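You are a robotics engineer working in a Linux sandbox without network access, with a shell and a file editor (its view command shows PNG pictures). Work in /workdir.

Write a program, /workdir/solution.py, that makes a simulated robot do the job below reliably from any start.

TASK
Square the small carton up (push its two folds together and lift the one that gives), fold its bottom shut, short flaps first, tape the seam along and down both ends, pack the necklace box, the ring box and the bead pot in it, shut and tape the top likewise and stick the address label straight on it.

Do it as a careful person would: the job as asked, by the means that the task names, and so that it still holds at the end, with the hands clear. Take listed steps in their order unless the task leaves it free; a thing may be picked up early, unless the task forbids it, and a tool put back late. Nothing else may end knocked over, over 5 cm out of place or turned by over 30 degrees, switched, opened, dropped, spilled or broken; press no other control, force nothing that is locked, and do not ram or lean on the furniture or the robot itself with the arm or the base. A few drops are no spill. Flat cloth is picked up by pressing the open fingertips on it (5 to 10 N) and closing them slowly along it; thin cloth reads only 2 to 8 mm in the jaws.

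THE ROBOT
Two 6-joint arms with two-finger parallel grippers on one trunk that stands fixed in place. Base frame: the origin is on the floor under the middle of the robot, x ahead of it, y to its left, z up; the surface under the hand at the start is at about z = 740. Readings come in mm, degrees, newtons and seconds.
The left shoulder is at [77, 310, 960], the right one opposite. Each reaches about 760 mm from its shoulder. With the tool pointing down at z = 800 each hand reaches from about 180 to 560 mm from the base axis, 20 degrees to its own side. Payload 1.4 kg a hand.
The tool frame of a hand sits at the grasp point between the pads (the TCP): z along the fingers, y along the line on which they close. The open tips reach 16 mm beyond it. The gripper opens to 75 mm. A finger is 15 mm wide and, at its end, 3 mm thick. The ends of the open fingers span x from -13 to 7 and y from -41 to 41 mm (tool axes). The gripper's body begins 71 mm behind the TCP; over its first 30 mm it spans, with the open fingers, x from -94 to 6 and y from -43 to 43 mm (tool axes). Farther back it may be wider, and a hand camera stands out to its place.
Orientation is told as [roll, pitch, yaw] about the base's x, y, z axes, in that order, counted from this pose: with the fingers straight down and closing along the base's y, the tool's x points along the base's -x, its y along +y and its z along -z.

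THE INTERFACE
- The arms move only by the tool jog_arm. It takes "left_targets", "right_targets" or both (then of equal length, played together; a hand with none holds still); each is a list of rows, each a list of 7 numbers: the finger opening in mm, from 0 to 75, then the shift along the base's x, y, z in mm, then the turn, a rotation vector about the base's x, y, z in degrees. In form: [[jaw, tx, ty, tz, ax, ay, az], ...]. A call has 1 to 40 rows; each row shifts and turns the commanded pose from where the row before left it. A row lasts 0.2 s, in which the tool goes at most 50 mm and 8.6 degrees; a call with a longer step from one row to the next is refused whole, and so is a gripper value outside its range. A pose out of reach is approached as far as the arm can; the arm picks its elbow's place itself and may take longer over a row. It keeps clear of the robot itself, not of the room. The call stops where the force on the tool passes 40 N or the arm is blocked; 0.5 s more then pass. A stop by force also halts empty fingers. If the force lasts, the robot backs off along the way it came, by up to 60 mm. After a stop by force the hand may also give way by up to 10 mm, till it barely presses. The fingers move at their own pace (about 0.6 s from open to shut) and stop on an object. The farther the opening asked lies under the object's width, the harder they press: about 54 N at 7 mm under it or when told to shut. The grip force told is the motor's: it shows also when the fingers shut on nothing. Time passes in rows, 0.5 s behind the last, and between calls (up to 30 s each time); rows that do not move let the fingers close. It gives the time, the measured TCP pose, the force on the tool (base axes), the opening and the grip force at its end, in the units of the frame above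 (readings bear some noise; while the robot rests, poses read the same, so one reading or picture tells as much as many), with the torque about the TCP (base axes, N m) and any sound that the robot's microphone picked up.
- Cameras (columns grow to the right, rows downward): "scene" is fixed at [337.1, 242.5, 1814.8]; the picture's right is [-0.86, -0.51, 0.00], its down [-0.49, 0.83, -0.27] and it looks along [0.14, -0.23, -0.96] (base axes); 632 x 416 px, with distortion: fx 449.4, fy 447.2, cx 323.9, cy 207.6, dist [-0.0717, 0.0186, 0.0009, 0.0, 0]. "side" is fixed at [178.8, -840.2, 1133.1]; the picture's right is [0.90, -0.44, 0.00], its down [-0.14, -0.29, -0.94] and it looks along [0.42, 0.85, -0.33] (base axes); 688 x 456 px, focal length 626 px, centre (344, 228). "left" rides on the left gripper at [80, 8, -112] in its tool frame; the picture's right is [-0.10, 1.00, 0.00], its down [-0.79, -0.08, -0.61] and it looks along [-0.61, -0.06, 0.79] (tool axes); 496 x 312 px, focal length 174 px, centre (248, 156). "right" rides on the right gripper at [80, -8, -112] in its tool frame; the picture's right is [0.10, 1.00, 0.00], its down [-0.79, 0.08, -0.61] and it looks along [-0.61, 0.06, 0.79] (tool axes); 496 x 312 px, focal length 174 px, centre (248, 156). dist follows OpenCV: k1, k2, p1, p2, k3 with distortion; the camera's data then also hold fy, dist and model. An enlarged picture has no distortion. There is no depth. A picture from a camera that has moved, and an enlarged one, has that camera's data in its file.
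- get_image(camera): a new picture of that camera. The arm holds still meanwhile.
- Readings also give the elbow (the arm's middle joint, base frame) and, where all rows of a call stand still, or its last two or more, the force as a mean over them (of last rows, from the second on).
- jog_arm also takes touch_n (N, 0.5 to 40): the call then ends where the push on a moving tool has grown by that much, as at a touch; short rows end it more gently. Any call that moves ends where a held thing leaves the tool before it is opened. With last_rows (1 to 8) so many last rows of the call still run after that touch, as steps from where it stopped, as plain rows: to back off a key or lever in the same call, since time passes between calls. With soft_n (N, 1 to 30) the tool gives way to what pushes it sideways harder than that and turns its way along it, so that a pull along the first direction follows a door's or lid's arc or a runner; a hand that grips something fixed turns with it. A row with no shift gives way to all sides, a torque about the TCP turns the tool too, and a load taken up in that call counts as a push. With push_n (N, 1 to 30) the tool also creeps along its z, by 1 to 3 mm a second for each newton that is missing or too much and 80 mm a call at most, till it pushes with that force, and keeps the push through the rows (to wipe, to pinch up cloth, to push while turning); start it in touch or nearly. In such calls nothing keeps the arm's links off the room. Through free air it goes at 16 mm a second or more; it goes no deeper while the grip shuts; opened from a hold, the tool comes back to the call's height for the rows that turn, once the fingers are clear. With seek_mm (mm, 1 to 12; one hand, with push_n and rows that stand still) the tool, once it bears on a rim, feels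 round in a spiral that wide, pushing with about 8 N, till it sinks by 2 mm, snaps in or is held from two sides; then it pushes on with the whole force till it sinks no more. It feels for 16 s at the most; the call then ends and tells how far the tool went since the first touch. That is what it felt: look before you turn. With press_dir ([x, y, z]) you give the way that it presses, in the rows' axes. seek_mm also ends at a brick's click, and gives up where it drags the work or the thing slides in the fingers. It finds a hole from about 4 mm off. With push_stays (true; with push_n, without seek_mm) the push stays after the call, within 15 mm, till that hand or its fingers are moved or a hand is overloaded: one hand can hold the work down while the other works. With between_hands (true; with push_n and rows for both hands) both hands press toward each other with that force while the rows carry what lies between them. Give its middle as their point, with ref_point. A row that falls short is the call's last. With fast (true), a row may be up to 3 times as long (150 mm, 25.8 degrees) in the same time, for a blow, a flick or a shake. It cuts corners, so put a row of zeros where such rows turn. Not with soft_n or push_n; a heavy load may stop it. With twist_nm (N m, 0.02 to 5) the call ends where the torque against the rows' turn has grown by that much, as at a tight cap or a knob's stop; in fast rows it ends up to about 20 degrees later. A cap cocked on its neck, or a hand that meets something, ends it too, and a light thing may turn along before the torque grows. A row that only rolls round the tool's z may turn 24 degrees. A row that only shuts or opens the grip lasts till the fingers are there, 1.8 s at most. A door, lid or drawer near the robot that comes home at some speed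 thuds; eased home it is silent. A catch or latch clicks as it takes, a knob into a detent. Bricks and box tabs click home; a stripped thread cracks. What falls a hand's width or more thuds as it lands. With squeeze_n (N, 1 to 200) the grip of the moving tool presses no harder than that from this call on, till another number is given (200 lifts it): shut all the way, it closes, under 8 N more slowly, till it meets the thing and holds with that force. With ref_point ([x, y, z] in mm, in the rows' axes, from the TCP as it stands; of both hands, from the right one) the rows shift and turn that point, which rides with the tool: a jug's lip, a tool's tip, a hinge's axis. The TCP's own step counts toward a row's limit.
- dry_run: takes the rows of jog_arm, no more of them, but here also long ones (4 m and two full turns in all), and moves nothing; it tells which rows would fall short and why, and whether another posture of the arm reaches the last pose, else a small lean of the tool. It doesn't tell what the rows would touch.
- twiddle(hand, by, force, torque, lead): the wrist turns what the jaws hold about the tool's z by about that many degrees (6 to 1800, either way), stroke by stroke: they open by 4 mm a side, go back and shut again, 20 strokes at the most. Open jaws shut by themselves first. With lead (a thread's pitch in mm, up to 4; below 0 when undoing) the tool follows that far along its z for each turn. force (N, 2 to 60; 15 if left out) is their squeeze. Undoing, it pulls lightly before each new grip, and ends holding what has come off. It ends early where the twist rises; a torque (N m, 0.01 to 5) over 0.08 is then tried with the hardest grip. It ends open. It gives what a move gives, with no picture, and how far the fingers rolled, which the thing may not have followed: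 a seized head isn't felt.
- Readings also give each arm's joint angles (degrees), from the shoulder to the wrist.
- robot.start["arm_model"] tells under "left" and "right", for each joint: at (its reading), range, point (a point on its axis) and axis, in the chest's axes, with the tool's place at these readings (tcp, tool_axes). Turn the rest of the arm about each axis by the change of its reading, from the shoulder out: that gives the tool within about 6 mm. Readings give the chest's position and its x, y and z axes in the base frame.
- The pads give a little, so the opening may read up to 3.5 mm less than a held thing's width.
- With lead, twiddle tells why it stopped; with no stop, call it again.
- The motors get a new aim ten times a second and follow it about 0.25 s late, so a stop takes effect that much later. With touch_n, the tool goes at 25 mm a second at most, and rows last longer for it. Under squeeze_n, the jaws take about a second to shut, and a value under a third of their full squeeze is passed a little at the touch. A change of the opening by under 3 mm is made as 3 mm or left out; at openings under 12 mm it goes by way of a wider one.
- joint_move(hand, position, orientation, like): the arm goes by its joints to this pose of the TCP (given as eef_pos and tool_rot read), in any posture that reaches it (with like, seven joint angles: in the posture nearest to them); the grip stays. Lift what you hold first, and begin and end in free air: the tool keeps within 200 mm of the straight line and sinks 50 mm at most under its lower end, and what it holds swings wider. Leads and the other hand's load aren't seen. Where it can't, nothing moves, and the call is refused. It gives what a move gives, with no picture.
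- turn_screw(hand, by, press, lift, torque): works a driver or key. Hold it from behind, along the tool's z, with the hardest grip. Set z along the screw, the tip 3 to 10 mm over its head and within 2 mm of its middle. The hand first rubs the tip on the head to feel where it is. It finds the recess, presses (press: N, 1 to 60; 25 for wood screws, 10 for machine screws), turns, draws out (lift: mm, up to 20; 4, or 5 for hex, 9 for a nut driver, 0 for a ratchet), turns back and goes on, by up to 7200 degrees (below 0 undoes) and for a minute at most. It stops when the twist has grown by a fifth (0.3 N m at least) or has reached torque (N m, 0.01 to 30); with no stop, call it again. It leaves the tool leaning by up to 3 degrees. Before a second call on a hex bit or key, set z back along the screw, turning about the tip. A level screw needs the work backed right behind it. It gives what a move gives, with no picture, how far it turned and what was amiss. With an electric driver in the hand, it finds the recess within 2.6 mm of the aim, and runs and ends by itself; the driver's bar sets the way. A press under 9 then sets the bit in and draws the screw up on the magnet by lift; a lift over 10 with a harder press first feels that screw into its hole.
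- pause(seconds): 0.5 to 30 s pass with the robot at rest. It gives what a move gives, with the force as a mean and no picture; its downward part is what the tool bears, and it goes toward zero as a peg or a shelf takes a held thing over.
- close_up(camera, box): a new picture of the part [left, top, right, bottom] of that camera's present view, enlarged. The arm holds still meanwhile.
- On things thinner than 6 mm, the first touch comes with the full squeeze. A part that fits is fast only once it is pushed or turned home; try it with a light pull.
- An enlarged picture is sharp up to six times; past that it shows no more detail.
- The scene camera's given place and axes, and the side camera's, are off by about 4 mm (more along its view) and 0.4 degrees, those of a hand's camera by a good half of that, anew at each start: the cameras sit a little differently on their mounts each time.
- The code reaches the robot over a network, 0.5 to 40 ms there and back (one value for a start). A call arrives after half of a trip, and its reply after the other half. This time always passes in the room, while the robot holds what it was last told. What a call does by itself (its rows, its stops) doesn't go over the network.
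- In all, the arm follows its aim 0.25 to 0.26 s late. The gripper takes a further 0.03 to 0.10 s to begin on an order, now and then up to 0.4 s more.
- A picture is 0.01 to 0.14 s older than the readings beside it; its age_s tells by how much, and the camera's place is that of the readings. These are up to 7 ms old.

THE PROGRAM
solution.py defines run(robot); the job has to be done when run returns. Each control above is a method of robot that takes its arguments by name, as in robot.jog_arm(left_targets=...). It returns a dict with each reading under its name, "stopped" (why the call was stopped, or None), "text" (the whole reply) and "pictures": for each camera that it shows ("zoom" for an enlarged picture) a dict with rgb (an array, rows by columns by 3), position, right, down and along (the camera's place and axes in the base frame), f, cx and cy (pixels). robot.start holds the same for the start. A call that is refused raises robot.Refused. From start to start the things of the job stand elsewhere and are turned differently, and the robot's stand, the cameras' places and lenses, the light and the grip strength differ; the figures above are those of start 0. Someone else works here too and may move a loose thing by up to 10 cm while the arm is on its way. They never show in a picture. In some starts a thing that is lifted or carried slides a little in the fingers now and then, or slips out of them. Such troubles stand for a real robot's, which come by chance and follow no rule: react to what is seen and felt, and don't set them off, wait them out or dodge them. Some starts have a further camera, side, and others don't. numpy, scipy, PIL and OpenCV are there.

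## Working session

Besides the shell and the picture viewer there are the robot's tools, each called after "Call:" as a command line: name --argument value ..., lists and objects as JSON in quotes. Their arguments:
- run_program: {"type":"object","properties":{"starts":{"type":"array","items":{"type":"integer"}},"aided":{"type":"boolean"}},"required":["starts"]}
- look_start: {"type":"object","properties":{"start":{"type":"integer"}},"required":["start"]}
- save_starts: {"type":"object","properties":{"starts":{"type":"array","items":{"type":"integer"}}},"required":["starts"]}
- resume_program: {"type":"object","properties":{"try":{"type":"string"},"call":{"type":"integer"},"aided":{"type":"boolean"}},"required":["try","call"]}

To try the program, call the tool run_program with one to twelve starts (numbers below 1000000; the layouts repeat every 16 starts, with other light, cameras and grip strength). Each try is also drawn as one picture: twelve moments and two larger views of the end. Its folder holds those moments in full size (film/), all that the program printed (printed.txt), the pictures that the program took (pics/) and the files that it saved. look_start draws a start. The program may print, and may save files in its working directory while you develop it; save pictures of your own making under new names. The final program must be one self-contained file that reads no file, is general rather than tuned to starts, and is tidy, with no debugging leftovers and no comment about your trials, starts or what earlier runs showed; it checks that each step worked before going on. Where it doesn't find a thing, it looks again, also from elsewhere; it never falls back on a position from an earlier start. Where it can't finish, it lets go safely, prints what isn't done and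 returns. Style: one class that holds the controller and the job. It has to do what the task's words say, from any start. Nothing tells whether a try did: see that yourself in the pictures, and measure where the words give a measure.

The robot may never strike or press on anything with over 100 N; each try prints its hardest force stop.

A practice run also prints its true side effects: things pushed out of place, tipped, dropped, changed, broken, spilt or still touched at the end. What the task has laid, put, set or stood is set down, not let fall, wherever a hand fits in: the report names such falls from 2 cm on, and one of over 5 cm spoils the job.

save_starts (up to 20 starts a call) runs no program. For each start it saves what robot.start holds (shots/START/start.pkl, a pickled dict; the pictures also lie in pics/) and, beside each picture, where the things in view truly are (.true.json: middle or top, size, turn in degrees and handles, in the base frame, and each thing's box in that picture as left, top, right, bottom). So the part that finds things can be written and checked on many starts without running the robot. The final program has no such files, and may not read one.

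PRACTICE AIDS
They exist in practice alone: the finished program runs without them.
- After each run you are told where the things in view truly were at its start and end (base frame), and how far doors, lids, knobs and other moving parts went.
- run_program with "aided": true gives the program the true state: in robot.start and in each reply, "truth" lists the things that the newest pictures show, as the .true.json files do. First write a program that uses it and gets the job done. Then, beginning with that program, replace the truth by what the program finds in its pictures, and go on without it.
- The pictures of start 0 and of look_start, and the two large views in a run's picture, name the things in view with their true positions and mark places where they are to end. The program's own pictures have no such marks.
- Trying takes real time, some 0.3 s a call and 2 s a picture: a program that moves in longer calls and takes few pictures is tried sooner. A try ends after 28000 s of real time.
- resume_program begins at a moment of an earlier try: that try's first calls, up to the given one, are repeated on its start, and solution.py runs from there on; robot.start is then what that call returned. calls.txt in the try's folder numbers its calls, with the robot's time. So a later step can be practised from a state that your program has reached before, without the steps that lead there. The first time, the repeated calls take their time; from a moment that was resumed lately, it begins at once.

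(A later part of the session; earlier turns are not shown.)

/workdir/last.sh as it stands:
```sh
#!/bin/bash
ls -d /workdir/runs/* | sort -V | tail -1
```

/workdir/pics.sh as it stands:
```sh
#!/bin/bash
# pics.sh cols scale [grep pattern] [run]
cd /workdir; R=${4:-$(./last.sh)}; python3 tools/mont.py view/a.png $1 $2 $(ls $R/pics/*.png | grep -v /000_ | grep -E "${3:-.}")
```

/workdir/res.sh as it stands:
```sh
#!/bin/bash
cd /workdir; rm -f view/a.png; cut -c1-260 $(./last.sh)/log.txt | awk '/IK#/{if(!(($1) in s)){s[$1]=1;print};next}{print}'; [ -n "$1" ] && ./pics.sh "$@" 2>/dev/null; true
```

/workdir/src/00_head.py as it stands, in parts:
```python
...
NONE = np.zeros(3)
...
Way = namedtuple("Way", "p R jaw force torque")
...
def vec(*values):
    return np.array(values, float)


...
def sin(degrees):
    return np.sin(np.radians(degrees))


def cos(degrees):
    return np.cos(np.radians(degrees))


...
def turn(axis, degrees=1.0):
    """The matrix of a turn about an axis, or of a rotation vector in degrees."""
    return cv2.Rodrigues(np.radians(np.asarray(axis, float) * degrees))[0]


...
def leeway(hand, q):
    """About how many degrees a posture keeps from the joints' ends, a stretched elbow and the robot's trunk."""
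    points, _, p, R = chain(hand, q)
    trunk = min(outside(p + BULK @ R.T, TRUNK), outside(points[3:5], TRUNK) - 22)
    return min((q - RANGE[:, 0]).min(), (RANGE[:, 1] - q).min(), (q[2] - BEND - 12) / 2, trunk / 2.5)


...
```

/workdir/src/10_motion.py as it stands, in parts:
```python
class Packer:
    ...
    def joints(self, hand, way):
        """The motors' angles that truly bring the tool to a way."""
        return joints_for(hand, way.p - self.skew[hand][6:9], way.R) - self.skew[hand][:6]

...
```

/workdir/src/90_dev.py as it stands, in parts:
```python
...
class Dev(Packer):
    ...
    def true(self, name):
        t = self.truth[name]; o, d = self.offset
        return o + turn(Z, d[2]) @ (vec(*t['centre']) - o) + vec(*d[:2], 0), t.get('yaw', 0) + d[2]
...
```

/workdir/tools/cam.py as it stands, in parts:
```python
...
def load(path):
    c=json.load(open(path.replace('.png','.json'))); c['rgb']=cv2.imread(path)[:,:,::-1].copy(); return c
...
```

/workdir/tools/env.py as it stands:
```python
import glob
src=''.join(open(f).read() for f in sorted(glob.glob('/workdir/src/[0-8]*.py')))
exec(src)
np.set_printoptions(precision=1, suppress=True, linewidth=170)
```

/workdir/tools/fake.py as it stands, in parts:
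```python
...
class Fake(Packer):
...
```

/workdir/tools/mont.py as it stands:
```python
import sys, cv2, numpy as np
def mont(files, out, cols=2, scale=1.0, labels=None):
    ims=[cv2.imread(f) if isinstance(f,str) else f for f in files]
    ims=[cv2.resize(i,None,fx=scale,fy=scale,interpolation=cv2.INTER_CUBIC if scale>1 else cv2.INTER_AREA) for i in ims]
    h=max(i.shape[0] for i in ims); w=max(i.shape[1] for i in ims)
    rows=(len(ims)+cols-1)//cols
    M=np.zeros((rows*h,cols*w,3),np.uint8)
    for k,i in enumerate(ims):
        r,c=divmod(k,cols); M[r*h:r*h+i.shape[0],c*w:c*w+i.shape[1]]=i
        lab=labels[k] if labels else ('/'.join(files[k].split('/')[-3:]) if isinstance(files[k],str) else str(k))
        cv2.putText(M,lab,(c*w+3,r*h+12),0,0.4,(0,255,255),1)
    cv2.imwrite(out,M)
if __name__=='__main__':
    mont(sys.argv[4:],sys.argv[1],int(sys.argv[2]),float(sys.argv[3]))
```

Call:
resume_program --try "085_start30" --call 109 --aided true

```text
start 30: the program ran to its end; ended at 336 s after 37 calls; force stops 0; side effects: none; picture: runs/086_start30/film.png
truly, at the start (base frame, mm): small carton middle [424.0, -192.0, 742.0], turned -79.0 degrees; necklace box middle [420.0, 10.0, 753.0], turned -94.0 degrees; small carton inside top [380.0, -200.0, 813.0], turned -79.0 degrees; ring box middle [277.0, -38.0, 758.0], turned -146.0 degrees; bead pot middle [398.0, 134.0, 767.0], turned 72.0 degrees; address label middle [538.0, 30.0, 815.0], turned -90.0 degrees; small carton front bottom flap middle [339.0, -208.0, 742.0], turned to 0.0 degrees (shut 90.0, open 0.0); small carton left bottom flap middle [337.0, -178.0, 748.0], turned to 0.0 degrees (shut 90.0, open 0.0); small carton back bottom flap middle [365.0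, -345.0, 751.0], turned to 0.0 degrees (shut 90.0, open 0.0); small carton right bottom flap middle [375.0, -374.0, 744.0], turned to -0.0 degrees (shut 90.0, open 0.0); small carton left wall middle [418.0, -162.0, 748.0], turned to 2.0 degrees (shut 90.0, open 0.0); small carton back wall middle [450.0, -329.0, 751.0], turned to 178.0 degrees (shut 90.0, open 0.0); small carton right wall middle [456.0, -359.0, 744.0], turned to 2.0 degrees (shut 90.0, open 0.0); small carton left top flap middle [499.0, -147.0, 748.0], turned to 0.0 degrees (shut 90.0, open 0.0); small carton front top flap middle [509.0, -176.0, 742.0], turned to 0.0 degrees (shut 90.0, open 0.0); small carton back top flap middle [535.0, -313.0, 751.0], turned to 0.0 degrees (shut 90.0, open 0.0)
truly, at the end (base frame, mm): small carton middle [410.0, -201.0, 861.0], turned -50.0 degrees; necklace box middle [468.0, 181.0, 753.0], turned -49.0 degrees; small carton inside top [465.0, -155.0, 906.0], turned -50.0 degrees; ring box middle [309.0, 106.0, 758.0], turned -148.0 degrees; bead pot middle [398.0, 134.0, 767.0], turned 72.0 degrees; address label middle [538.0, 30.0, 815.0], turned -90.0 degrees; red tape gun middle [448.0, -613.0, 769.0], turned 5.0 degrees; small carton front bottom flap middle [428.0, -186.0, 939.0], turned to 40.9 degrees (shut 90.0, open 0.0); small carton right bottom flap middle [509.0, -206.0, 910.0], turned to 86.5 degrees (shut 90.0, open 0.0); small carton front top flap middle [410.0, -201.0, 775.0], turned to 0.2 degrees (shut 90.0, open 0.0); small carton right wall middle [532.0, -234.0, 861.0], turned to 88.9 degrees (shut 90.0, open 0.0)
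truly, parts that move: small carton front bottom flap turns from 90 (shut) to 0 (open) degrees: 0 at the start, -0.2 to 82.6 on the way, 40.9 at the end; small carton left bottom flap turns from 90 (shut) to 0 (open) degrees: 0 at the start, 0 to 132 on the way, 86.9 at the end; small carton back bottom flap turns from 90 (shut) to 0 (open) degrees: 0 at the start, -21.4 to 82.5 on the way, 35.9 at the end; small carton right bottom flap turns from 90 (shut) to 0 (open) degrees: -0 at the start, -0 to 138.6 on the way, 86.5 at the end; small carton left wall turns from 90 (shut) to 0 (open) degrees: 2 at the start, 2 to 135 on the way, 88.9 at the end; small carton back wall turns from 90 (shut) to 0 (open) degrees: 178 at the start, 45 to 178 on the way, 91.1 at the end; small carton right wall turns from 90 (shut) to 0 (open) degrees: 2 at the start, 2 to 135 on the way, 88.9 at the end; small carton left top flap turns from 90 (shut) to 0 (open) degrees: 0 at the start, 0 to 5.7 on the way, 1.4 at the end
```

```bash
cd /workdir; ./res.sh; ls runs/086*/pics | tail -5
```

```text
#118 m14 seen [ 468.6 -164.7  -53.2    0.   -21.2   -3.2    3.5    0.2   -3.4    0. ] | true [ 467.4 -153.2  861.1] -60.8 [ 0. -0. -1.] wall=69.4 bot(lrfb)=[0.0, -0.0, 1.3, -5.0] top=[1.4, -0.0, 1.8, -0.7]
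CHECKPOINT up30 086_start30 118
#126 m07 seen [ 463.2 -161.9  -49.7    0.    -1.3   71.4   79.     0.2   -3.5    0. ] | true [ 461.5 -162.6  861.2] -50.5 [-0.  0. -1.] wall=89.5 bot(lrfb)=[73.0, 74.8, -0.1, -5.0] top=[1.4, -0.0, 0.8, 0.1]
CHECKPOINT short30 086_start30 126
#146 m05 seen [ 460.4 -161.7  -49.9    0.    -3.6   83.9   90.3   43.2   36.6    0. ] | true [ 460.3 -162.   861.2] -50.8 [-0.  0. -1.] wall=88.9 bot(lrfb)=[86.9, 86.5, 40.9, 35.9] top=[1.4, -0.0, 0.2, 0.8]
CHECKPOINT long30 086_start30 146
148_zoom.png
157_zoom.json
157_zoom.png
180_zoom.json
180_zoom.png
```

```bash
cd /workdir; cat dev/t1.py; echo ------; cat dev/t2.py; echo ------; cat dev/t3.py; echo -----; cat tools/tapeik4.py
```

```text
def stand(c,o,ex,goal,yaw1):
    """lying on its side -> on its far flaps; keeps the pinch"""
    yaw0=heading(ex)
    def way(a,centre,jaw,back=0):
        yaw=yaw0+(yaw1-yaw0)*min(a,90)/90; ex=vec(cos(yaw),sin(yaw),0); f=np.cross(Z,ex); T=turn(-ex,a)
        return touch(centre+T@(-f*(102+back)+Z*(72+back*.1)-ex*20),turn(-ex,a+15*(1-a/90))@axes(cos(60)*f+sin(60)*ex,f),jaw,at=vec(0,0,12))
    c0=vec(*o[:2],740+73); c1=vec(*goal,740+122.5)
    c.move(c.swing('left',way(0,c0+Z*90,50,50)),c.swing('right',touch(vec(330,-380,980),turn(Y,-20)@DOWN)))
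    c.move([way(0,c0,50,45),way(0,c0,50)],speed=100,rest=1)
    c.move(way(0,c0,0),rest=4); c.show('shut',['left'])
    def at(a):
        p=c0+(c1-c0)*a/90; p[2]=740+73*cos(a)+122.5*sin(a)+np.interp(a,[0,20,90],[10,25,20]); return way(a,p,0)
    c.move([at(a) for a in range(0,91,15)],speed=120)
    c.move(way(90,c1,0)._replace(force=-4*Z),speed=30,rest=2); c.peek('side',c0+Z*50,400); log('down',c.ang()); c.show('',['left'])
def hinges(c,end='bottom'):
    T=c.truth; PL,PR=(vec(*T[f'small carton {s} {end} flap']['pivot']) for s in ('left','right')); ex=unit((PR-PL)*vec(1,1,0)); return PL,PR,ex,np.cross(Z,ex)
def top(c,end='bottom'):
    PL,PR,ex,f=hinges(c,end); return (PL+PR)/2+Z*7,ex,f
def longs(c,o,ex,f,steps=((0,1),(10,5),(20,7.5),(30,7.5),(45,6),(60,5),(75,5))):
    RL=axes(turn(ex,-18)@(-Z*cos(40)+ex*sin(40)),-ex); RR=axes(turn(ex,35)@-Z,-ex)
    def ways(a,r=54,F=0,up=0):
        out=[]
        for s,R in ((-1,RL),(1,RR)):
            d=s*f*sin(a)+Z*cos(a); n=s*f*cos(a)-Z*sin(a)
            out.append(touch(o-Z*3.5-s*f*70+d*r-n*6+Z*up-s*ex*-max(0,a-45)*.5,R,0,n*F))
        return out
    L,R=ways(-18,55,0,50); c.move(c.swing('left',L),c.swing('right',R)); c.move(*ways(-18,55),speed=100,rest=1); c.show('at')
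    for a,F in steps:
        c.move(*ways(a,55,F),speed=40,rest=1); c.peek('side' if a!=45 else 'scene',o,400); log(a,c.ang()[:-20],-vec(*c.read['right_ft_force']))
    c.move(*zip(*[ways(a,55,0) for a in (60,40,20)]),speed=60); c.move(*ways(10,55,0,40)); c.peek('side',o,400); log('free',c.ang())
def hold(c,o,ex,f,at=-55,V=12):
    R=axes(-Z*cos(35)+ex*sin(35),-ex); w=lambda h,jaw,F=0:touch(o+ex*at+Z*h,R,jaw,-Z*F)
    c.move(c.swing('left',w(70,75)),c.swing('right',touch(vec(380,-450,920),turn(Y,-20)@DOWN,50)))
    c.move([w(40,75),w(20,75,6),w(12,50,8),w(0,40,V)],speed=40,rest=2); c.peek('side',o,400); log('held',c.ang()); c.show('',['left'])
def grip(beta,flip,X):
    z=vec(sin(beta),cos(beta),0); y=-Z if flip else Z
    return vec(X,8,35),np.column_stack([np.cross(y,z),y,z])
def gun_axes(sx,e):
    Xg=sx*cos(e)-Z*sin(e); Yg=np.cross(Z,sx); return np.column_stack([Xg,Yg,np.cross(Xg,Yg)])
def gun_rest(t):
    Q=turn(Z,t['yaw']); return vec(*t['centre'])+Q@vec(142,-52,0),np.column_stack([Q@X,-Z,Q@Y])
def gun_way(g,roller,G,push=NONE,W=4.7,jaw=0):
    p=roller+G@g[0]; return Way(p,G@g[1],jaw,push+W*Z,(np.cross(roller-p,push)+np.cross(roller+G@vec(-130,0,45)-p,W*Z))/1000)
def take_gun(c):
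    c.pic('right'); o,G=gun_rest(c.truth['red tape gun']); g=grip(10,0,-195); w=lambda h,jaw,W=0,G=G,o=o:gun_way(g,o+Z*h,G,W=W,jaw=jaw)
    c.move(right=c.swing('right',w(70,55))); c.move(right=w(-2,55),speed=100); c.move(right=w(-2,0),rest=4); c.move(right=w(22,0,4.7),speed=50)
    G2=turn(Z,35)@G; o2=o+G@g[0]-G2@g[0]; c.move(right=w(22,0,4.7,G2,o2)); c.move(right=w(0,0,2,G2,o2),speed=30); c.move(right=w(0,55,0,G2,o2),rest=3); c.move(right=w(80,55,0,G2,o2))
    c.pic('right'); o,G=gun_rest(c.truth['red tape gun']); g=grip(15,1,-190); w=lambda h,jaw,W=0:gun_way(g,o+Z*h,G,W=W,jaw=jaw)
    c.move(right=c.swing('right',w(80,55))); c.move(right=w(-3,55),speed=100); c.move(right=w(-3,0),rest=4); c.show('grip',['right'])
    c.pic('right'); o,G=gun_rest(c.truth['red tape gun']); p,R=c.pose('right'); g=(G.T@(p-o),G.T@R); log('g',g[0],turn_vector(g[1]@grip(15,1,0)[1].T))
    c.move(right=gun_way(g,o+Z*120,G),speed=100); return g
def longs(c,o,ex,f):
    RH=axes(turn(ex,33)@-Z,-f); hold=lambda h:touch(o-f*12+Z*h,RH,75)
    def pinch(s,a,jaw,V=0,back=0,M=0):
        T=turn(ex,s*a); z=-Z*cos(72)+ex*sin(72); R=T@axes(z,-Z)
        w=touch(o-Z*3.5+s*f*70+T@(Z*54+s*f*2-z*back)-ex*82,R,jaw,-Z*V,at=vec(0,0,12)); return w._replace(torque=w.torque+s*ex*M)
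    c.move(c.swing('left',pinch(1,0,45,0,60)),c.swing('right',hold(110))); c.move(pinch(1,0,45),hold(-10),speed=100,rest=1); c.peek('scene',o,400); log('at',c.ang()[:-20]); c.show()
    c.move(pinch(1,0,0),rest=3); c.move(pinch(1,0,0,7),speed=40)
    c.move([pinch(1,a,0,7,0,M) for a,M in ((15,.3),(30,.15),(45,0))],speed=60,spin=30,rest=1); c.peek('side',o,400); log(45,c.ang()[:-20]); c.show()
    c.move(right=[touch(o-f*30+Z*110,RH,75),touch(vec(380,-450,1000),turn(Y,-20)@DOWN,50)])
    c.move([pinch(1,a,0,5) for a in (60,84)],speed=60,spin=30,rest=2); c.peek('side',o,400); log(80,c.ang()[:-20]); c.show('',['left'])
    c.move([pinch(1,60,0,3),pinch(1,42,0,0)]); c.move(pinch(1,42,40),rest=1); c.move(pinch(1,42,40,0,45)); c.peek('scene',o,400); log('free',c.ang()[:-20])
    c.move([pinch(-1,0,45,0,45),pinch(-1,0,45)],speed=120,rest=1); c.move(pinch(-1,0,0),rest=3); c.move(pinch(-1,0,0,7),speed=40)
    c.move([pinch(-1,a,0,V,0,M) for a,V,M in ((15,7,.3),(30,7,.15),(45,7,0),(60,5,0),(84,5,0))],speed=60,spin=30,rest=2); c.peek('side',o,400); log(80,c.ang()[:-20]); c.show('',['left'])
    c.move([pinch(-1,60,0,3),pinch(-1,42,0,0)]); c.move(pinch(-1,42,30),rest=1); c.move(pinch(-1,42,30,0,45)); c.peek('scene',o,400); log('free',c.ang()[:-20])
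class Tape:
    def __init__(s,c,g,o,ex): s.c,s.g,s.o,s.ex,s.f=c,g,o,ex,np.cross(Z,ex); s.seen=set(c.truth)
    def at(t,s,e,F,gap=0,drag=0,side=0):
        """s: path length from the right edge (below 0: down the first wall)"""
        arc=19; o,ex,f=t.o,t.ex,t.f
        if s<0: P,n=o+ex*103.5+Z*s,ex
        elif s<arc: P,n=o+ex*103.5,ex*cos(90*s/arc)+Z*sin(90*s/arc)
        elif s<arc+207: P,n=o+ex*(103.5-s+arc),Z
        elif s<2*arc+207: a=90*(s-arc-207)/arc; P,n=o-ex*103.5,Z*cos(a)-ex*sin(a)
        else: P,n=o-ex*103.5-Z*(s-2*arc-207),-ex
        return gun_way(t.g,P+n*(12+gap)+f*side,gun_axes(ex,e),-n*F+np.cross(n,f)*drag)
    def go(t,tag,ways,left=None,cam='side',**kw):
        c,g,o,ex,f=t.c,t.g,t.o,t.ex,t.f
        ok=c.move(left,ways,**{'speed':40,'rest':1,**kw}); p,R=c.pose('right'); G=R@g[1].T; d=p-G@g[0]-o; F=-vec(*c.read['right_ft_force'])-Z*4.7
        if cam: c.peek(cam,o+ex*(d@ex)*.6,260)
        log(tag,ok,f'roller al={d@ex:.0f} f={d@f:.0f} z={d[2]:.0f} e={np.degrees(np.arctan2(-G[2,0],G[:,0]@ex)):.0f} F={F@ex:.1f},{F@f:.1f},{F[2]:.1f}',c.ang()[:-26] if cam else '')
        for k in set(c.truth)-t.seen: log('   NEW',c.truth[k])
------
def park_gun(c,g,centre=(549,-513),yaw=40):
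    o,G=gun_rest({'centre':[*centre,769],'yaw':yaw}); w=lambda h,jaw=0,W=4.7:gun_way(g,o+Z*h,G,W=W,jaw=jaw)
    c.move(right=c.swing('right',w(120))); c.move(right=w(15),speed=100); c.move(right=w(0,0,2),speed=25,rest=1); c.move(right=w(0,55,0),rest=3); c.move(right=w(90,55,0))
def flip(c,o,ex,goal,yaw1):
    yaw0=heading(ex); H=(105,73.5,70)
    def place(s):
        yaw=yaw0+(yaw1-yaw0)*min(s,1); return o+(goal-o)*min(s,1),vec(cos(yaw),sin(yaw),0)
    def ways(k,a,up,gap,F,gapR=None):
        p,ex=place(k+a/90); f=np.cross(Z,ex); p=vec(p[0],p[1],740+H[k]*cos(a)+H[k+1]*sin(a)+up)
        z=cos(63)*(turn(-ex,48+a)@f)+sin(63)*ex; RR=turn(ex,50)@turn(f,30)@np.column_stack([-f,-ex,-Z])
        return touch(p-ex*(103.5+gap),axes(z,-ex),56,ex*F,at=vec(-7,0,16)),touch(p+ex*(103.5+(gap if gapR is None else gapR)),RR,0,-ex*F,at=vec(0,3,16))
    L,R=ways(0,0,110,40,0); c.move(c.swing('left',L),c.swing('right',R))
    for k in (0,1):
        c.move(*zip(ways(k,0,0,30,0),ways(k,0,0,8,0)),speed=120); c.move(*ways(k,0,0,0,7),speed=30,rest=1); c.show('held'); c.peek('side',goal,400); log(c.ang()[:60])
        c.move(*ways(k,0,14,0,7),speed=50)
        for aa in ((15,30,45),(60,75,90)):
            c.move(*zip(*[ways(k,a,14,0,7) for a in aa]),speed=80,spin=30); c.peek('side',goal+Z*30,400); log(aa[-1],c.ang()[:60]); c.show()
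        c.move(*ways(k,90,-3,0,7),speed=30,rest=1); c.move(*zip(ways(k,90,0,0,0),ways(k,90,0,30,0)),speed=60); c.peek('side',goal,400); log('set',c.ang())
    c.move(*ways(1,90,140,60,0),speed=150)
def flip(c,o,ex,goal,yaw1):
    yaw0=heading(ex)
    def ways(s,a,up,gap,F):
        yaw=yaw0+(yaw1-yaw0)*s; p=o+(goal-o)*s; ex=vec(cos(yaw),sin(yaw),0); f=np.cross(Z,ex); p=vec(p[0],p[1],740+110*cos(a)+73.5*sin(a)+up)
        lean=np.interp(yaw,[-72,-55,-45],[48,36,28]); tilt=np.interp(yaw,[-72,-50],[42,56])
        z=cos(63)*(turn(-ex,48+a)@f)+sin(63)*ex; RR=turn(ex,tilt)@turn(f,lean)@np.column_stack([-f,-ex,-Z])
        return touch(p-ex*(103.5+gap),axes(z,-ex),56,ex*F,at=vec(-7,0,16)),touch(p+ex*(103.5+gap),RR,0,-ex*F,at=vec(0,3,16))
    L,R=ways(0,0,90,30,0); c.move(c.swing('left',L),c.swing('right',R))
    c.move(*zip(ways(0,0,0,20,0),ways(0,0,0,8,0)),speed=120); c.move(*ways(0,0,0,0,4),speed=30,rest=1); c.show('held'); c.peek('side',goal,400); log(c.ang()[:60])
    c.move(*zip(*[ways(s,0,2,0,4) for s in (.25,.5,.75,1)]),speed=60,rest=1); c.move(*ways(1,0,0,6,0),speed=60); c.move(*ways(1,0,0,0,8),speed=40,rest=1);  c.show('held'); c.peek('side',goal,400); log(c.ang()[:60])
    c.move(*ways(1,0,14,0,8),speed=50)
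    for aa in ((15,30,45),(60,75,90)):
        c.move(*zip(*[ways(1,a,14,0,8) for a in aa]),speed=80,spin=30); c.peek('side',goal+Z*30,400); log(aa[-1],c.ang()[:60]); c.show()
    c.move(*ways(1,90,-3,0,8),speed=30,rest=1); c.move(*zip(ways(1,90,0,0,0),ways(1,90,0,30,0)),speed=60); c.peek('side',goal,400); log('set',c.ang())
    c.move(*ways(1,90,140,50,0),speed=150)
def stand(c,o,ex,goal,yaw1,h1=122.5):
    yaw0=heading(ex)
    def way(a,centre,jaw,back=0):
        yaw=yaw0+(yaw1-yaw0)*min(a,90)/90; ex=vec(cos(yaw),sin(yaw),0); f=np.cross(Z,ex); T=turn(-ex,a)
        return touch(centre+T@(-f*(102+back)+Z*(72+back*.1)-ex*20),turn(-ex,a+15*(1-a/90))@axes(cos(60)*f+sin(60)*ex,f),jaw,at=vec(0,0,12))
    c0=vec(*o[:2],740+73); c1=vec(*goal,740+h1)
    c.move(c.swing('left',way(0,c0+Z*90,50,50)),c.swing('right',touch(vec(330,-380,980),turn(Y,-20)@DOWN)))
    c.move([way(0,c0,50,45),way(0,c0,50)],speed=100,rest=1)
    c.move(way(0,c0,0),rest=4); c.show('shut',['left'])
    def at(a):
        p=c0+(c1-c0)*a/90; p[2]=740+73*cos(a)+h1*sin(a)+np.interp(a,[0,20,90],[10,25,20]); return way(a,p,0)
    c.move([at(a) for a in range(0,91,15)],speed=120); c.peek('side',c0+Z*50,400); log('air',c.ang()[:60])
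    c.move(way(90,c1,0)._replace(force=-2*Z),speed=30,rest=2); c.peek('side',c0+Z*50,400); log('down',c.ang()); c.show('',['left'])
    c.move(way(90,c1,50),rest=2); c.move(c.shifted('left',Z*70))
def roll(c,p,ex,lift,goal,yaw1,h1,lean,F=5):
    """p: the axle's middle"""
    yaw0=heading(ex)
    def ways(s,h,gap,F):
        yaw=yaw0+(yaw1-yaw0)*s; q=p+(vec(*goal,0)-p)*s; ex=vec(cos(yaw),sin(yaw),0); f=np.cross(Z,ex); q[2]=740+h
        RL=axes(vec(cos(-62),sin(-62),0)*cos(42)-Z*sin(42),-Z); RR=turn(ex,55)@turn(f,min(lean,-yaw-15))@np.column_stack([-f,-ex,-Z])
        return touch(q-ex*(103.5+gap),RL,0,ex*F,at=vec(-7,0,16)),touch(q+ex*(103.5+gap),RR,0,-ex*F,at=vec(0,3,16))
    h0=p[2]-740
    if np.linalg.norm(c.tip('left')-p)>200:
        L,R=ways(0,h0+70,15,0); c.move(c.swing('left',L),c.swing('right',R))
    c.move(*zip(ways(0,h0,20,0),ways(0,h0,8,0)),speed=120); c.move(*ways(0,h0,0,F),speed=30,rest=1); c.show('held'); c.peek('side',p,400); log(c.ang()[:60])
    c.move(*ways(.3,(h0+lift)/2,0,F),speed=40); c.peek('side',p,400); log('half',c.ang()[:60])
    c.move(*ways(1,lift,0,F),speed=40,rest=4); c.peek('side',p,400); log('up',c.ang()[:60])
    c.move(*ways(1,h1-3,0,F),speed=30,rest=1); c.move(*zip(ways(1,h1,0,0),ways(1,h1,20,0)),speed=60); c.peek('side',p,400); log('set',c.ang())
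    return ways
def chuck(p,yaw,gap,F,lean=40):
    ex=vec(cos(yaw),sin(yaw),0); f=np.cross(Z,ex); lean=min(lean,np.interp(yaw,[-70,-52,-30],[46,35,15])); hd=min(yaw,-58)
    RL=axes(vec(cos(hd),sin(hd),0)*cos(35)-Z*sin(35),-f); RR=turn(ex,np.interp(yaw,[-70,-50],[45,55]))@turn(f,lean)@np.column_stack([-f,-ex,-Z])
    return touch(p-ex*(103.5+gap),RL,0,ex*F,at=vec(0,3,16)),touch(p+ex*(103.5+gap),RR,0,-ex*F,at=vec(0,3,16))
def carry(c,p,yaw,q,yaw1,F=5,**kw):
    c.move(*zip(*[chuck(p+(q-p)*s,yaw+(yaw1-yaw)*s,0,F) for s in (.25,.5,.75,1)]),**{'speed':50,**kw})
def seize(c,p,yaw,F=5):
    c.move(*zip(chuck(p,yaw,18,0),chuck(p,yaw,8,0)),speed=120); c.move(*chuck(p,yaw,0,F),speed=30,rest=1)
def unhand(c,p,yaw): c.move(*zip(chuck(p,yaw,0,0),chuck(p,yaw,18,0)),speed=60)
def roll(c,p,yaw,lift,q,yaw1):
    seize(c,p,yaw); c.show('held'); c.peek('side',p,400); log(c.ang()[:60]); m=(p+q)/2; m[2]=740+lift
    carry(c,p,yaw,m,yaw,speed=40,rest=4); c.peek('side',p,400); log('up',c.ang()[:60]); c.show()
    carry(c,m,yaw,vec(*q[:2],m[2]-20),yaw1); c.move(*chuck(q-Z*3,yaw1,0,5),speed=30,rest=1); c.show(); unhand(c,q,yaw1); c.peek('side',p,400); log('set',c.ang()[:60])
def roll(c,o,yaw,F=8):
    f=vec(-sin(yaw),cos(yaw),0); at=lambda s,h:vec(*(o+f*s)[:2],740+h)
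    seize(c,at(-38,128),yaw,F); c.show('held')
    c.move(*zip(*[chuck(at(s,h),yaw,0,F) for s,h in ((-38,160),(-38,177),(-15,168),(10,152),(28,132),(40,110))]),speed=50,rest=1); c.show('down'); c.peek('side',o,400); log(c.ang()[:60])
    unhand(c,at(40,111),yaw); c.move(*chuck(at(40,190),yaw,25,0))
------
def grasp_axes(x,tilt=0,lean=0):
    """camera side towards the level direction x; tilt>0: the hand leans away from the camera's side"""
    R=axes(-Z,x); return turn(R[:,0],lean)@turn(R[:,1],tilt)@R
def best_grip(hand,P,yaws,tilts=(0,-10,-20,-30,-40,10,20,30,40)):
    best=None
    for yaw in yaws:
        for t in tilts:
            R=grasp_axes(vec(cos(yaw),sin(yaw),0),t); s=min(joints_for(hand,touch(P+Z*h,R).p,R)[1] for h in (0,80)); sc=min(s,15)-abs(t)*.1
            if best is None or sc>best[0]: best=(sc,yaw,t,R)
    return best
def relay(c,name,spot,yaw1):
    c.pic('scene'); t=c.truth[name]; h=t['size'][2]; P=vec(*t['centre'][:2],740+max(6,h-22)); step={'necklace box':180,'ring box':90,'bead pot':15}[name]
    sc,yaw,tilt,R=best_grip('left',P,t['yaw']+np.arange(0,360,step)); log(name,P,sc,yaw,tilt)
    c.move(c.swing('left',touch(P+Z*110,R,75))); c.move(touch(P,R,75),speed=100,rest=1); c.move(touch(P,R,0),rest=5,squeeze_n=15); c.show('grip',['left'])
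    Q=vec(*spot,P[2]); sc,y2,_,R2=best_grip('left',Q,yaw1+np.arange(0,360,step),[tilt]); log(sc,y2)
    c.move(touch(P+Z*70,R)); c.move(c.swing('left',touch(Q+Z*70,R2))+[touch(Q+Z*8,R2)]); c.move(touch(Q-Z,R2),speed=30,rest=1); c.move(touch(Q,R2,75),rest=3); c.move(touch(Q+Z*110,R2,75))
    c.move(c.swing('left',touch(vec(330,330,930),turn(Y,-20)@DOWN,75)))
def put_in(c,name,o,ex,al,ff,tilt,lean,depth,sign,off):
    f=np.cross(Z,ex); c.pic('scene'); t=c.truth[name]; log(t['centre'],t['yaw']); h=t['size'][2]; w=t['size'][1]; P=vec(*t['centre'][:2],740+h-depth); step={'necklace box':180,'ring box':90,'bead pot':15}[name]
    yaw=-55+(t['yaw']+55+step/2)%step-step/2; R=grasp_axes(vec(cos(yaw),sin(yaw),0),tilt); high=vec(330,-20,P[2]+180); P=P-vec(cos(yaw),sin(yaw),0)*off
    c.move(right=c.swing('right',touch(high,R,75))); c.move(right=[touch(P+Z*70,R,75),touch(P,R,75)],speed=120,rest=1); c.move(right=touch(P,R,0),rest=5,squeeze_n=15); c.show('grip',['right'])
    Q=vec(*o[:2],P[2]+8)+ex*(al-sign*off)+f*ff; R2=grasp_axes(sign*ex,tilt,sign*lean); up=unit(Z+turn(ex,lean)@Z)
    c.move(right=[touch(P+Z*70,R),touch(high,R)]); c.move(right=c.swing('right',touch(Q+up*190,R2)))
    c.move(right=touch(Q+up*60,R2),speed=60); c.peek('side',o+Z*60,400); c.show('in',['right']); c.move(right=touch(Q+Z*2,R2),speed=40,rest=1); c.show('down',['right']); c.peek('scene',o+Z*60,400); log(c.ang())
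    c.move(right=touch(Q+Z*2,R2,w+14),rest=3); c.move(right=touch(Q+up*190,R2,w+14),speed=100); c.pic('right'); log(c.ang()); t=c.truth[name]; d=vec(*t['centre'])-o; log(name,d@ex,d@f,t['centre'][2],t['yaw'],t['tilt'])
    c.move(right=c.swing('right',touch(vec(330,-330,980),turn(Y,-20)@DOWN,75)))
def shorts(c,end,limit):
    PL,PR,ex,f=hinges(c,end); o=(PL+PR)/2
    def ways(a,r=58,F=0,up=0):
        out=[]
        for P,s,lean,tilt,off in ((PL,1,30,20,-14),(PR,-1,3,32,14)):
            R=axes(turn(ex,tilt)@(-Z*cos(lean)+s*ex*sin(lean)),-f); k=np.sign(R[:,1]@ex*-s)
            d=s*ex*sin(a)+Z*cos(a); n=s*ex*cos(a)-Z*sin(a)
            out.append(touch(P+d*r-n*3+f*off+Z*up,R,36,n*F,at=vec(0,18*k,16)))
        return out
    L,R=ways(-15,55,0,60); c.move(c.swing('left',L),c.swing('right',R)); c.move(*ways(-15,58),speed=100,rest=1)
    c.move(*zip(*[ways(a,58,F) for a,F in ((0,1),(10,3.5),(20,5.5),(30,6),(45,6),(60,6),(75,6),(90,6),(105,5),(limit-10,5),(limit,6))]),speed=40,rest=1); c.peek('scene',o,400); log(c.ang()); c.show()
    c.move(*zip(*[ways(a,55,0) for a in (120,100,80,60,40)]),speed=60); c.move(*ways(30,55,0,50)); c.peek('side',o,400); log('free',c.ang())
def retake(c):
    c.pic('right'); o,G=gun_rest(c.truth['red tape gun']); g=grip(15,1,-190); w=lambda h,jaw,W=0:gun_way(g,o+Z*h,G,W=W,jaw=jaw)
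    c.move(right=c.swing('right',w(80,55))); c.move(right=w(-3,55),speed=100); c.move(right=w(-3,0),rest=4,squeeze_n=200); c.show('grip',['right'])
    c.pic('right'); o,G=gun_rest(c.truth['red tape gun']); p,R=c.pose('right'); g=(G.T@(p-o),G.T@R); log('g',g[0],turn_vector(g[1]@grip(15,1,0)[1].T))
    c.move(right=gun_way(g,o+Z*120,G),speed=100); return g
def seam(c,g,o,ex):
    f=np.cross(Z,ex); t=Tape(c,g,o,ex); at,go=t.at,t.go
    R=axes(-Z*cos(38)+ex*sin(38),-ex); w=lambda al,h,jaw,F=0,H=0:touch(o+ex*al+Z*h,R,jaw,-Z*F+ex*H); A=10
    c.move(c.swing('left',w(A,70,75))); c.move([w(A,40,75),w(A,20,75,6),w(A,12,50,8),w(A,0,40,13)],speed=50,rest=2); c.show('held',['left'])
    c.move(right=c.shifted('right',Z*100)); go('high',c.swing('right',at(-55,88,0,60)._replace(p=at(-55,88,0,60).p+Z*110)),speed=200,cam=None)
    go('near',at(-55,88,0,40),speed=150,cam='side')
    go('touch',[at(-55,88,0,6),at(-55,88,0)],speed=25,cam=None)
    go('press',[at(-55,88,5)],w(A,0,40,13,3),speed=60,cam=None)
    go('5N',[at(-15,88,5,0,2)])
    def roller():
        p,R=c.pose('right'); G=R@g[1].T; d=p-G@g[0]-o; return d@ex,d@f,d[2]
    for s,F in ((-8,4),(-2,3),(4,2.5),(8,2.5),(12,2.5),(16,2.5),(20,2.5)):
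        c.move(w(A,0,40,13,F*.6),gun_way(g,o+ex*115.5+Z*s,gun_axes(ex,88),-ex*F+Z*2),speed=40,rest=1); log(s,np.array(roller()))
        if roller()[0]<105: break
    go('top',[at(24,88,7,0,2),at(48,88,8,0,2)],w(A,0,40,13,1))
    RL=axes(turn(Z,-30)@(-Z*cos(48)+ex*sin(48)),-Z); u=lambda h,F=0,H=0,out=0:touch(o+ex*10+f*(52+out)+Z*h,RL,0,-Z*F+ex*H)
    c.move([w(A,0,40),w(A,25,40),u(25,out=50)],speed=100)
    go('mid',[at(120,65,8,0,2),at(175,50,8,0,2)],cam='scene')
    c.move([u(25),u(5),u(0,11)],speed=40,rest=1)
    go('e',[at(175,36,6,0,1.5)],cam=None)
    for s in range(181,260,5):
        go(s,[gun_way(g,o+ex*(122.5-s)+Z*12,gun_axes(ex,36),-Z*(6 if roller()[0]>-92 else 4.5)-ex*1.5)],cam=None)
        if roller()[2]<4: break
    wall=lambda z,F,e=36,drag=1.5:gun_way(g,o-ex*115.5+Z*z,gun_axes(ex,e),ex*F-Z*drag)
    go('in',[wall(-16,1.5)],cam=None); go('push',[wall(-18,6.5)],cam=None); go('down',[wall(-55,6.5)],cam='side')
    for e in (45,55): go(e,[wall(-55,5,e)],cam=None)
    go('off',[wall(-55,0,55,0),at(297,55,0,30)],cam=None)
    c.move(c.slack('left')); c.move(c.shifted('left',Z*40+f*40)); c.move(c.swing('left',touch(vec(420,200,950),turn(Y,-20)@DOWN,50)))
    c.move(right=c.shifted('right',Z*130)); c.move(right=c.swing('right',gun_way(g,vec(600,-420,960),gun_axes(vec(.9,-.44,0),30))))
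-----
exec(open("tools/tapeik2.py").read().split("for z in (847")[0])
import sys
from scipy.optimize import minimize
def margins(v,z):
    x,y,yaw,tilt,al,t2,lean,spin,A=v; o=vec(x,y,z); ex=vec(cos(yaw),sin(yaw),0); f=np.cross(Z,ex); GP=gun_poses(o,ex,g); RW=[gun_way(g,*k) for k in GP]; RC=[cmd('right',w) for w in RW]
    m={'R':min(full('right',w)[0] for w in RW)/10}
    W=[touch(o+ex*A+Z*h,Rl(ex,tilt,0),40,-Z*V+ex*H) for h,V,H in ((70,0,0),(0,15,2),(0,15,0))]; F=[full('left',w) for w in W]
    m['Hs']=min(k[0] for k in F)/10; m['Hlag']=(130-F[2][1])/20; m['Hgap']=(min(gap(cmd('left',W[2]),r) for r in RC[:3])-148)/20; m['Hcl']=min(gun_clear(world(W[2]),*k[:2]) for k in GP[:3])/10
    w=touch(o+ex*al+f*52,Rl(ex,t2,lean,spin),0,-Z*14-ex*2.5); s,lag,deg=full('left',w); m['Ss']=min(s,full('left',touch(o+ex*al+f*52+Z*25,w.R))[0])/10; m['Slag']=(130-lag)/20
    m['Scl']=min(min(gun_clear(world(w),*k[:2]),gun_clear(arm_pts('left',w),*k[:2])-35) for k in GP[2:])/14
    m['Sgap']=(min(min(gap(cmd('left',w),r) for r in RC[2:]),min(gap(w,r) for r in RW[2:]))-148)/20
    return m
if __name__=='__main__':
  z=int(sys.argv[1]); sc=np.array([20,20,5,5,20,8,8,20,10.]); rng=np.random.default_rng(0)
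  def cost(u):
    v=u*sc; m=np.array(list(margins(v,z).values())); return np.log(np.exp(-4*m).sum())/4+max(0,abs(v[4])-40)*.05+abs(v[8]-10)*.03+max(0,v[1]+float(sys.argv[2])+(v[0]-440)*.8)*.1+max(0,v[6]-42)*.1
  r=minimize(cost,vec(455,-110,-46,34,-20,30,32,-10,10)/sc,method='Nelder-Mead',options=dict(maxfev=900,initial_simplex=vec(455,-110,-46,34,-20,30,32,-10,10)/sc+np.vstack([np.zeros(9),np.eye(9)])))
  print(z,r.x*sc,{k:round(v,2) for k,v in margins(r.x*sc,z).items()})
```

```bash
cd /workdir; ls runs | tr '\n' ' '; for r in 051 058 059; do f=$(ls -d runs/${r}_*); echo "--- $f"; awk '/^def run/,0' $f/solution.py | cut -c1-260; done
```

```text
002_start3 003_start4 004_start4 005_start13 006_start15 007_start2 008_start2 009_start2 010_start2 011_start13 012_start2 013_start2 014_start2 015_start15 016_start15 017_start15 018_start15 019_start2 020_start2 021_start2 022_start2 023_start15 023_start2 023_start5 024_start2 025_start2 026_start2 027_start2 028_start2 029_start2 030_start2 031_start2 032_start2 033_start2 034_start2 035_start2 036_start2 037_start2 038_start2 039_start2 040_start2 041_start2 042_start2 043_start2 044_start2 045_start2 046_start2 047_start2 048_start2 049_start2 050_start2 051_start2 052_start2 053_start2 054_start2 055_start2 056_start2 057_start2 058_start2 059_start2 060_start2 061_start2 062_start2 063_start2 064_start2 065_start2 066_start2 067_start2 068_start2 069_start2 070_start0 070_start3 070_start4 070_start8 071_start0 071_start4 071_start8 072_start17 072_start19 072_start22 072_start24 072_start27 072_start30 073_start24 073_start27 074_start19 074_start27 074_start30 075_start19 075_start27 075_start30 076_start2 077_start27 077_start30 078_start27 079_start27 080_start27 081_start27 082_start27 083_start27 084_start30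 085_start30 086_start30 --- runs/051_start2
def run(robot):
    c=Dev(robot); g=c.restore('over5')['g']; o,ex,f=top(c); t=Tape(c,g,o,ex); at,go=t.at,t.go
    RL=axes(turn(Z,-30)@(-Z*cos(48)+ex*sin(48)),-Z); u=lambda h,F=0,H=0,out=0:touch(o+ex*10+f*(52+out)+Z*h,RL,0,-Z*F+ex*H)
    wall=lambda z,F,e=36,drag=1.5:gun_way(g,o-ex*115.5+Z*z,gun_axes(ex,e),ex*F-Z*drag)
    go('in',[wall(-16,1.5)],cam=None)
    go('push',[wall(-18,6.5)],u(0,11,0),cam=None)
    for z in (-30,-42,-55): go(z,[wall(z,6.5)],cam='side')
    for e in (45,55): go(e,[wall(-55,5,e)],cam=None)
    go('off',[wall(-55,0,55,0),at(297,55,0,30)],u(0,11),cam=None)
    c.move(c.slack('left')); c.move(c.shifted('left',Z*40+f*40)); c.move(c.swing('left',touch(vec(420,200,950),turn(Y,-20)@DOWN,50)))
    c.move(right=c.shifted('right',Z*110)); c.move(right=c.swing('right',gun_way(g,vec(600,-420,960),gun_axes(vec(.9,-.44,0),30))))
    c.save('taped',g=g)
    P=o-ex*104-Z*40; R=axes(-Z*cos(20)+ex*sin(20),-ex)
    c.move(c.swing('left',touch(P-ex*40+Z*40,R,75))); c.peek('left',P,160)
--- runs/058_start2
def run(robot):
    c=Dev(robot); c.restore('parked'); c.pic('scene'); o,ex,up=c.true_frame(); yaw=heading(ex); p=vec(*o[:2],740+140)
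    L,R=chuck(p+Z*50,yaw,15,0); c.move(c.swing('left',L),c.swing('right',R)); seize(c,p,yaw,4); q=vec(465,-150,880); carry(c,p,yaw,q,-66,4,rest=1); unhand(c,q,-66)
    c.pic('scene'); o,ex,up=c.true_frame(); f=np.cross(Z,ex); yaw=heading(ex); log(o,yaw); c.save('straight')
    roll(c,vec(*(o-f*43)[:2],740+113),yaw,180,vec(480,-140,740+116.5),-66); c.pic('scene'); o,ex,up=c.true_frame(); log(o,ex,up); c.save('lying')
    roll(c,vec(*(o+up*42)[:2],740+65),heading(ex),135,vec(440,-165,740+96),-52)
    c.move(c.shifted('left',Z*120-ex*30),c.shifted('right',Z*60-f*120)); c.pic('scene'); log(*c.true_frame()); c.save('upright')
--- runs/059_start2
def run(robot):
    c=Dev(robot); c.restore('straight'); o,ex,up=c.true_frame() if 0 else (vec(464,-155,861),vec(cos(-64),sin(-64),0),0)
    roll(c,o,heading(ex)); c.pic('scene'); o,ex,up=c.true_frame(); log(o,ex,up); c.save('lying')
    stand(c,o,ex,(445,-160),-52,54); c.pic('scene'); log(*c.true_frame()); c.save('upright')
```

```bash
cd /workdir; ls runs/041_start2/pics | grep right; ls runs/06[3-9]_start2/pics | grep right; cat tools/tapeik2.py | head -40
```

```text
123_right.json
123_right.png
133_right.json
133_right.png
138_right.json
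138_right.png
000_right.json
000_right.png
372_right.json
372_right.png
376_right.json
376_right.png
000_right.json
000_right.png
000_right.json
000_right.png
000_right.json
000_right.png
exec(open("tools/tapeik.py").read().rsplit("if __name__",1)[0])
g=grip(15,1,-190)
def world(w): return w.p+hand_points(w.jaw)@w.R.T
def arm_pts(h,w):
    P=chain(h,joints_for(h,w.p,w.R)[0])[0]; t=np.linspace(0,1,8)[:,None]; return np.vstack([P[i]+(P[i+1]-P[i])*t for i in (2,3)])
def Rl(ex,tilt,lean,spin=0):
    f=np.cross(Z,ex); return turn(ex,-lean)@turn(f,-tilt)@turn(Z,spin)@axes(-Z,-ex)
for z in (847,915):
  for x,y,yaw in ((440,-60,-55),(440,-100,-55),(440,-140,-55),(450,-100,-50),(430,-100,-62),(460,-165,-55)):
    o=vec(x,y,z); ex=vec(cos(yaw),sin(yaw),0); f=np.cross(Z,ex); GP=gun_poses(o,ex,g); RW=[gun_way(g,*k) for k in GP]; RC=[cmd('right',w) for w in RW]
    out=[]
    for tilt in (15,22,30,38):
        W=[touch(o+ex*10+Z*h,Rl(ex,tilt,0),40,-Z*V+ex*H) for h,V,H in ((70,0,0),(0,15,2),(0,15,0))]; F=[full('left',w) for w in W]
        if min(k[0] for k in F)>3: out.append((tilt,round(min(k[0] for k in F)),round(F[2][1]),round(F[2][2]),round(min(gap(cmd('left',W[2]),r) for r in RC[:3])),round(min(gun_clear(world(W[2]),*k[:2]) for k in GP[:3]))))
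    print(z,x,y,yaw,'hold(tilt,slack,lag,deg,gap,clear)',out[:2])
    best=[]
    for al,tilt,lean,spin in itertools.product((-20,10,40),(5,12,20,28,36),(10,20,30),(-45,0,45)):
        w=touch(o+ex*al+f*52,Rl(ex,tilt,lean,spin),0,-Z*15-ex*2.5); s,lag,deg=full('left',w); s=min(s,full('left',touch(o+ex*al+f*52+Z*25,w.R))[0])
        if s<3: continue
        cl=min(min(gun_clear(world(w),*k[:2]),gun_clear(arm_pts('left',w),*k[:2])-35) for k in GP[2:])
        if cl<12: continue
        gp=min(min(gap(cmd('left',w),r) for r in RC[2:]),min(gap(w,r) for r in RW[2:]))
        if gp>140: best.append((round(lag),round(deg),al,tilt,lean,spin,round(s),round(cl),round(gp)))
    print('     side(lag,deg,al,tilt,lean,spin,slack,clear,gap)',sorted(best)[:3])
```

```bash
cd /workdir; python3 tools/mont.py view/a.png 2 1.0 runs/041_start2/pics/123_right.png runs/041_start2/pics/133_right.png runs/041_start2/pics/138_right.png $(ls runs/06[34]_start2/pics/376_right.png); cat tools/tapeik.py | head -40
```

```text
exec(open('tools/ik4.py').read().split("if __name__")[0]); exec(open('dev/t1.py').read())
import itertools
def hand_points(jaw):
    pts=[]
    for s in (1,-1):
        for x0,x1,z,t in ((7,-8,16,3),(7,-25,-5,7),(7,-60,-35,15),(7,-100,-52,24)):
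            pts+=[(x,s*(jaw/2+t),z) for x in np.linspace(x0,x1,3)]
        pts+=[(x,s*43,z) for x in (6,-44,-94) for z in (-71,-101)]+[(x,s*30,z) for x in (-14,-74) for z in (-130,-166,-195)]
    return np.array(pts+[(80+a,b,-112+c) for a in (-12,12) for b in (-20,20) for c in (-12,12)]+[(40,0,-115)],float)
def box_dist(P,o,R,half): 
    d=np.abs((P-o)@R)-half; return np.where((d>0).any(1),np.linalg.norm(np.maximum(d,0),axis=1),d.max(1)).min()
def gun_clear(P,roller,G):
    return min(box_dist(P,roller+G@vec(*c),G,vec(*h)) for c,h in (((-30,0,15),(43,29,30)),((-111,0,53),(52,30,52)),((-228,0,35),(60,25,14))))
def full(h,w):
    q,s=joints_for(h,w.p,w.R); P,H,p,_=chain(h,q); t=np.cross(H,p-P)@w.force/1000+H@w.torque; qc=q+np.degrees(t/STIFF)
    s=min(s,(qc-RANGE[:,0]).min(),(RANGE[:,1]-qc).min()); Pc,_,pc,Rc=chain(h,qc)
    for J in (P,Pc):
        for k in (3,4): s=min(s,(J[k][0]-np.interp(J[k][2],[860,900,940,1000],[212,186,122,90]))/2)
    return s,np.linalg.norm(pc-w.p),np.linalg.norm(turn_vector(Rc@w.R.T))
def cmd(h,w): return Way(*command_for(h,w),0,0,0)
def gun_poses(o,ex,g):
    t=lambda al,z,e,F:(o+ex*al+Z*z,gun_axes(ex,e),F)
    return [t(115,-55,88,-5*ex),t(115,5,88,-3*ex),t(60,12,88,-8*Z),t(0,12,70,-9*Z),t(-60,12,50,-9*Z),t(-103,12,36,-6*Z),t(-115,-16,36,6*ex),t(-115,-55,36,6*ex),t(-115,-55,55,5*ex),t(-145,-55,55,NONE)]
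if __name__=='__main__':
  for beta in (15,30,0):
   g=grip(beta,1,-190)
   for z in (847,915):
    print('beta',beta,'z',z)
    for yaw in (-60,-50,-40):
      ex=vec(cos(yaw),sin(yaw),0)
      for x in (410,440,470):
        print('  ',yaw,x,[(y,round(min(S:=[full('right',gun_way(g,r,G,F))[0] for r,G,F in gun_poses(vec(x,y,z),ex,g)])),int(np.argmin(S))) for y in (-60,-100,-140,-180,-220)])ls: cannot access 'runs/06[34]_start2/pics/376_right.png': No such file or directory
```

View /workdir/view/a.png

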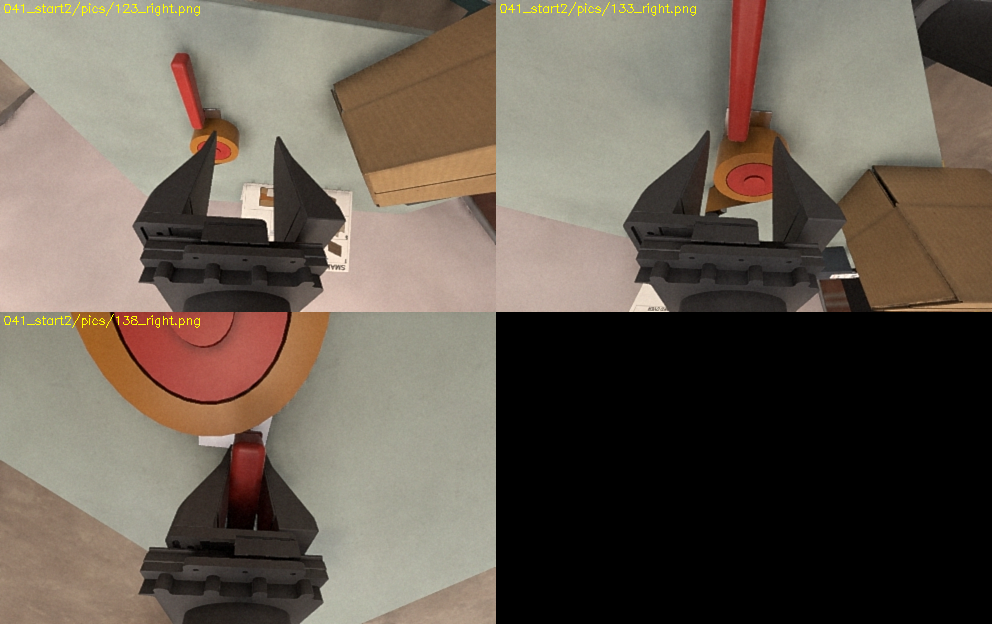

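```bash
cd /workdir; cat > /tmp/t.py <<'EOF'
exec(open('/workdir/tools/fake.py').read())
c=Fake(2)
def grip(beta,flip,X):
    z=vec(sin(beta),cos(beta),0); y=-Z if flip else Z
    return vec(X,8,32),np.column_stack([np.cross(y,z),y,z])
def way(pose,g,up):
    Q=turn(Z,pose[2]); o=vec(*pose[:2],769+up)+Q@vec(142,-52,0); G=np.column_stack([Q@X,-Z,Q@Y]); return Way(o+G@g[0],G@g[1],55,NONE,NONE)
for x in (448,499,549):
  for y in (-463,-513,-563,-613):
    o=[]
    for turn_ in (0,10,20,25,30,35,45):
        pose=(x,y,5+turn_); g=grip(15,1,-190); o.append(round(min(leeway('right',c.joints('right',way(pose,g,u))) for u in (0,70))))
    p=[round(min(leeway('right',c.joints('right',way((x,y,5+t),grip(b,0,-190),u))) for u in (0,70) for t in (0,35))) for b in (0,10,20)]
    print(x,y,o,c.joints('right',way((x,y,5),g,0)),p)
EOF
python3 /tmp/t.py; for n in $(seq 0 15); do python3 - <<EOF
import json,glob
for f in sorted(glob.glob('/workdir/shots/$n/pics/*.true.json')):
    d=json.load(open(f)); d=d if isinstance(d,list) else d['things']
    t=[t for t in d if t['name']=='red tape gun']
    if t: print($n,t[0]['centre'][:2],end='; '); break
EOF
done
```

```text
448 -463 [-21, -9, 3, 9, 14, 19, 29] [-37.2  31.4 125.8  11.6  80.  138.8] [27, 30, 33]
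448 -513 [-14, -3, 9, 14, 19, 24, 24] [-43.6  36.2 116.5  17.3  78.8 132.4] [22, 25, 27]
448 -563 [-9, 2, 13, 19, 24, 21, 14] [-48.9  41.8 105.4  23.8  77.9 127. ] [16, 18, 19]
448 -613 [-5, 7, 17, 17, 13, 8, -6] [-53.3  48.5  92.2  31.3  77.3 122.6] [3, 6, 7]
499 -463 [-26, -13, -2, 4, 9, 15, 23] [-32.3  37.3 114.5  16.2  81.  143.6] [16, 21, 25]
499 -513 [-20, -8, 4, 9, 14, 20, 15] [-38.5  41.8 105.5  21.7  79.7 137.5] [10, 14, 18]
499 -563 [-14, -3, 8, 14, 16, 11, -6] [-43.7  47.4  94.4  28.2  78.8 132.2] [-6, 2, 7]
499 -613 [-10, 2, 12, 7, -6, -6, -6] [-48.2  54.3  80.6  35.9  78.  127.7] [-6, -6, -6]
549 -463 [-29, -17, -6, 0, 6, 11, 13] [-28.5  43.8 101.7  21.9  81.8 147.4] [-6, 6, 14]
549 -513 [-24, -12, 0, 5, 10, 11, -6] [-34.4  48.4  92.6  27.3  80.6 141.6] [-6, -6, 2]
549 -563 [-19, -7, 4, 8, 0, -6, -6] [-39.5  54.2  80.9  34.   79.6 136.5] [-6, -6, -6]
549 -613 [-14, -3, -6, -6, -6, -6, -6] [-43.9  61.9  65.6  42.6  78.7 132.1] [-6, -6, -6]
4 [499.0, -513.0]; 9 [448.0, -613.0]; 11 [499.0, -563.0]; 15 [499.0, -463.0]; 
```

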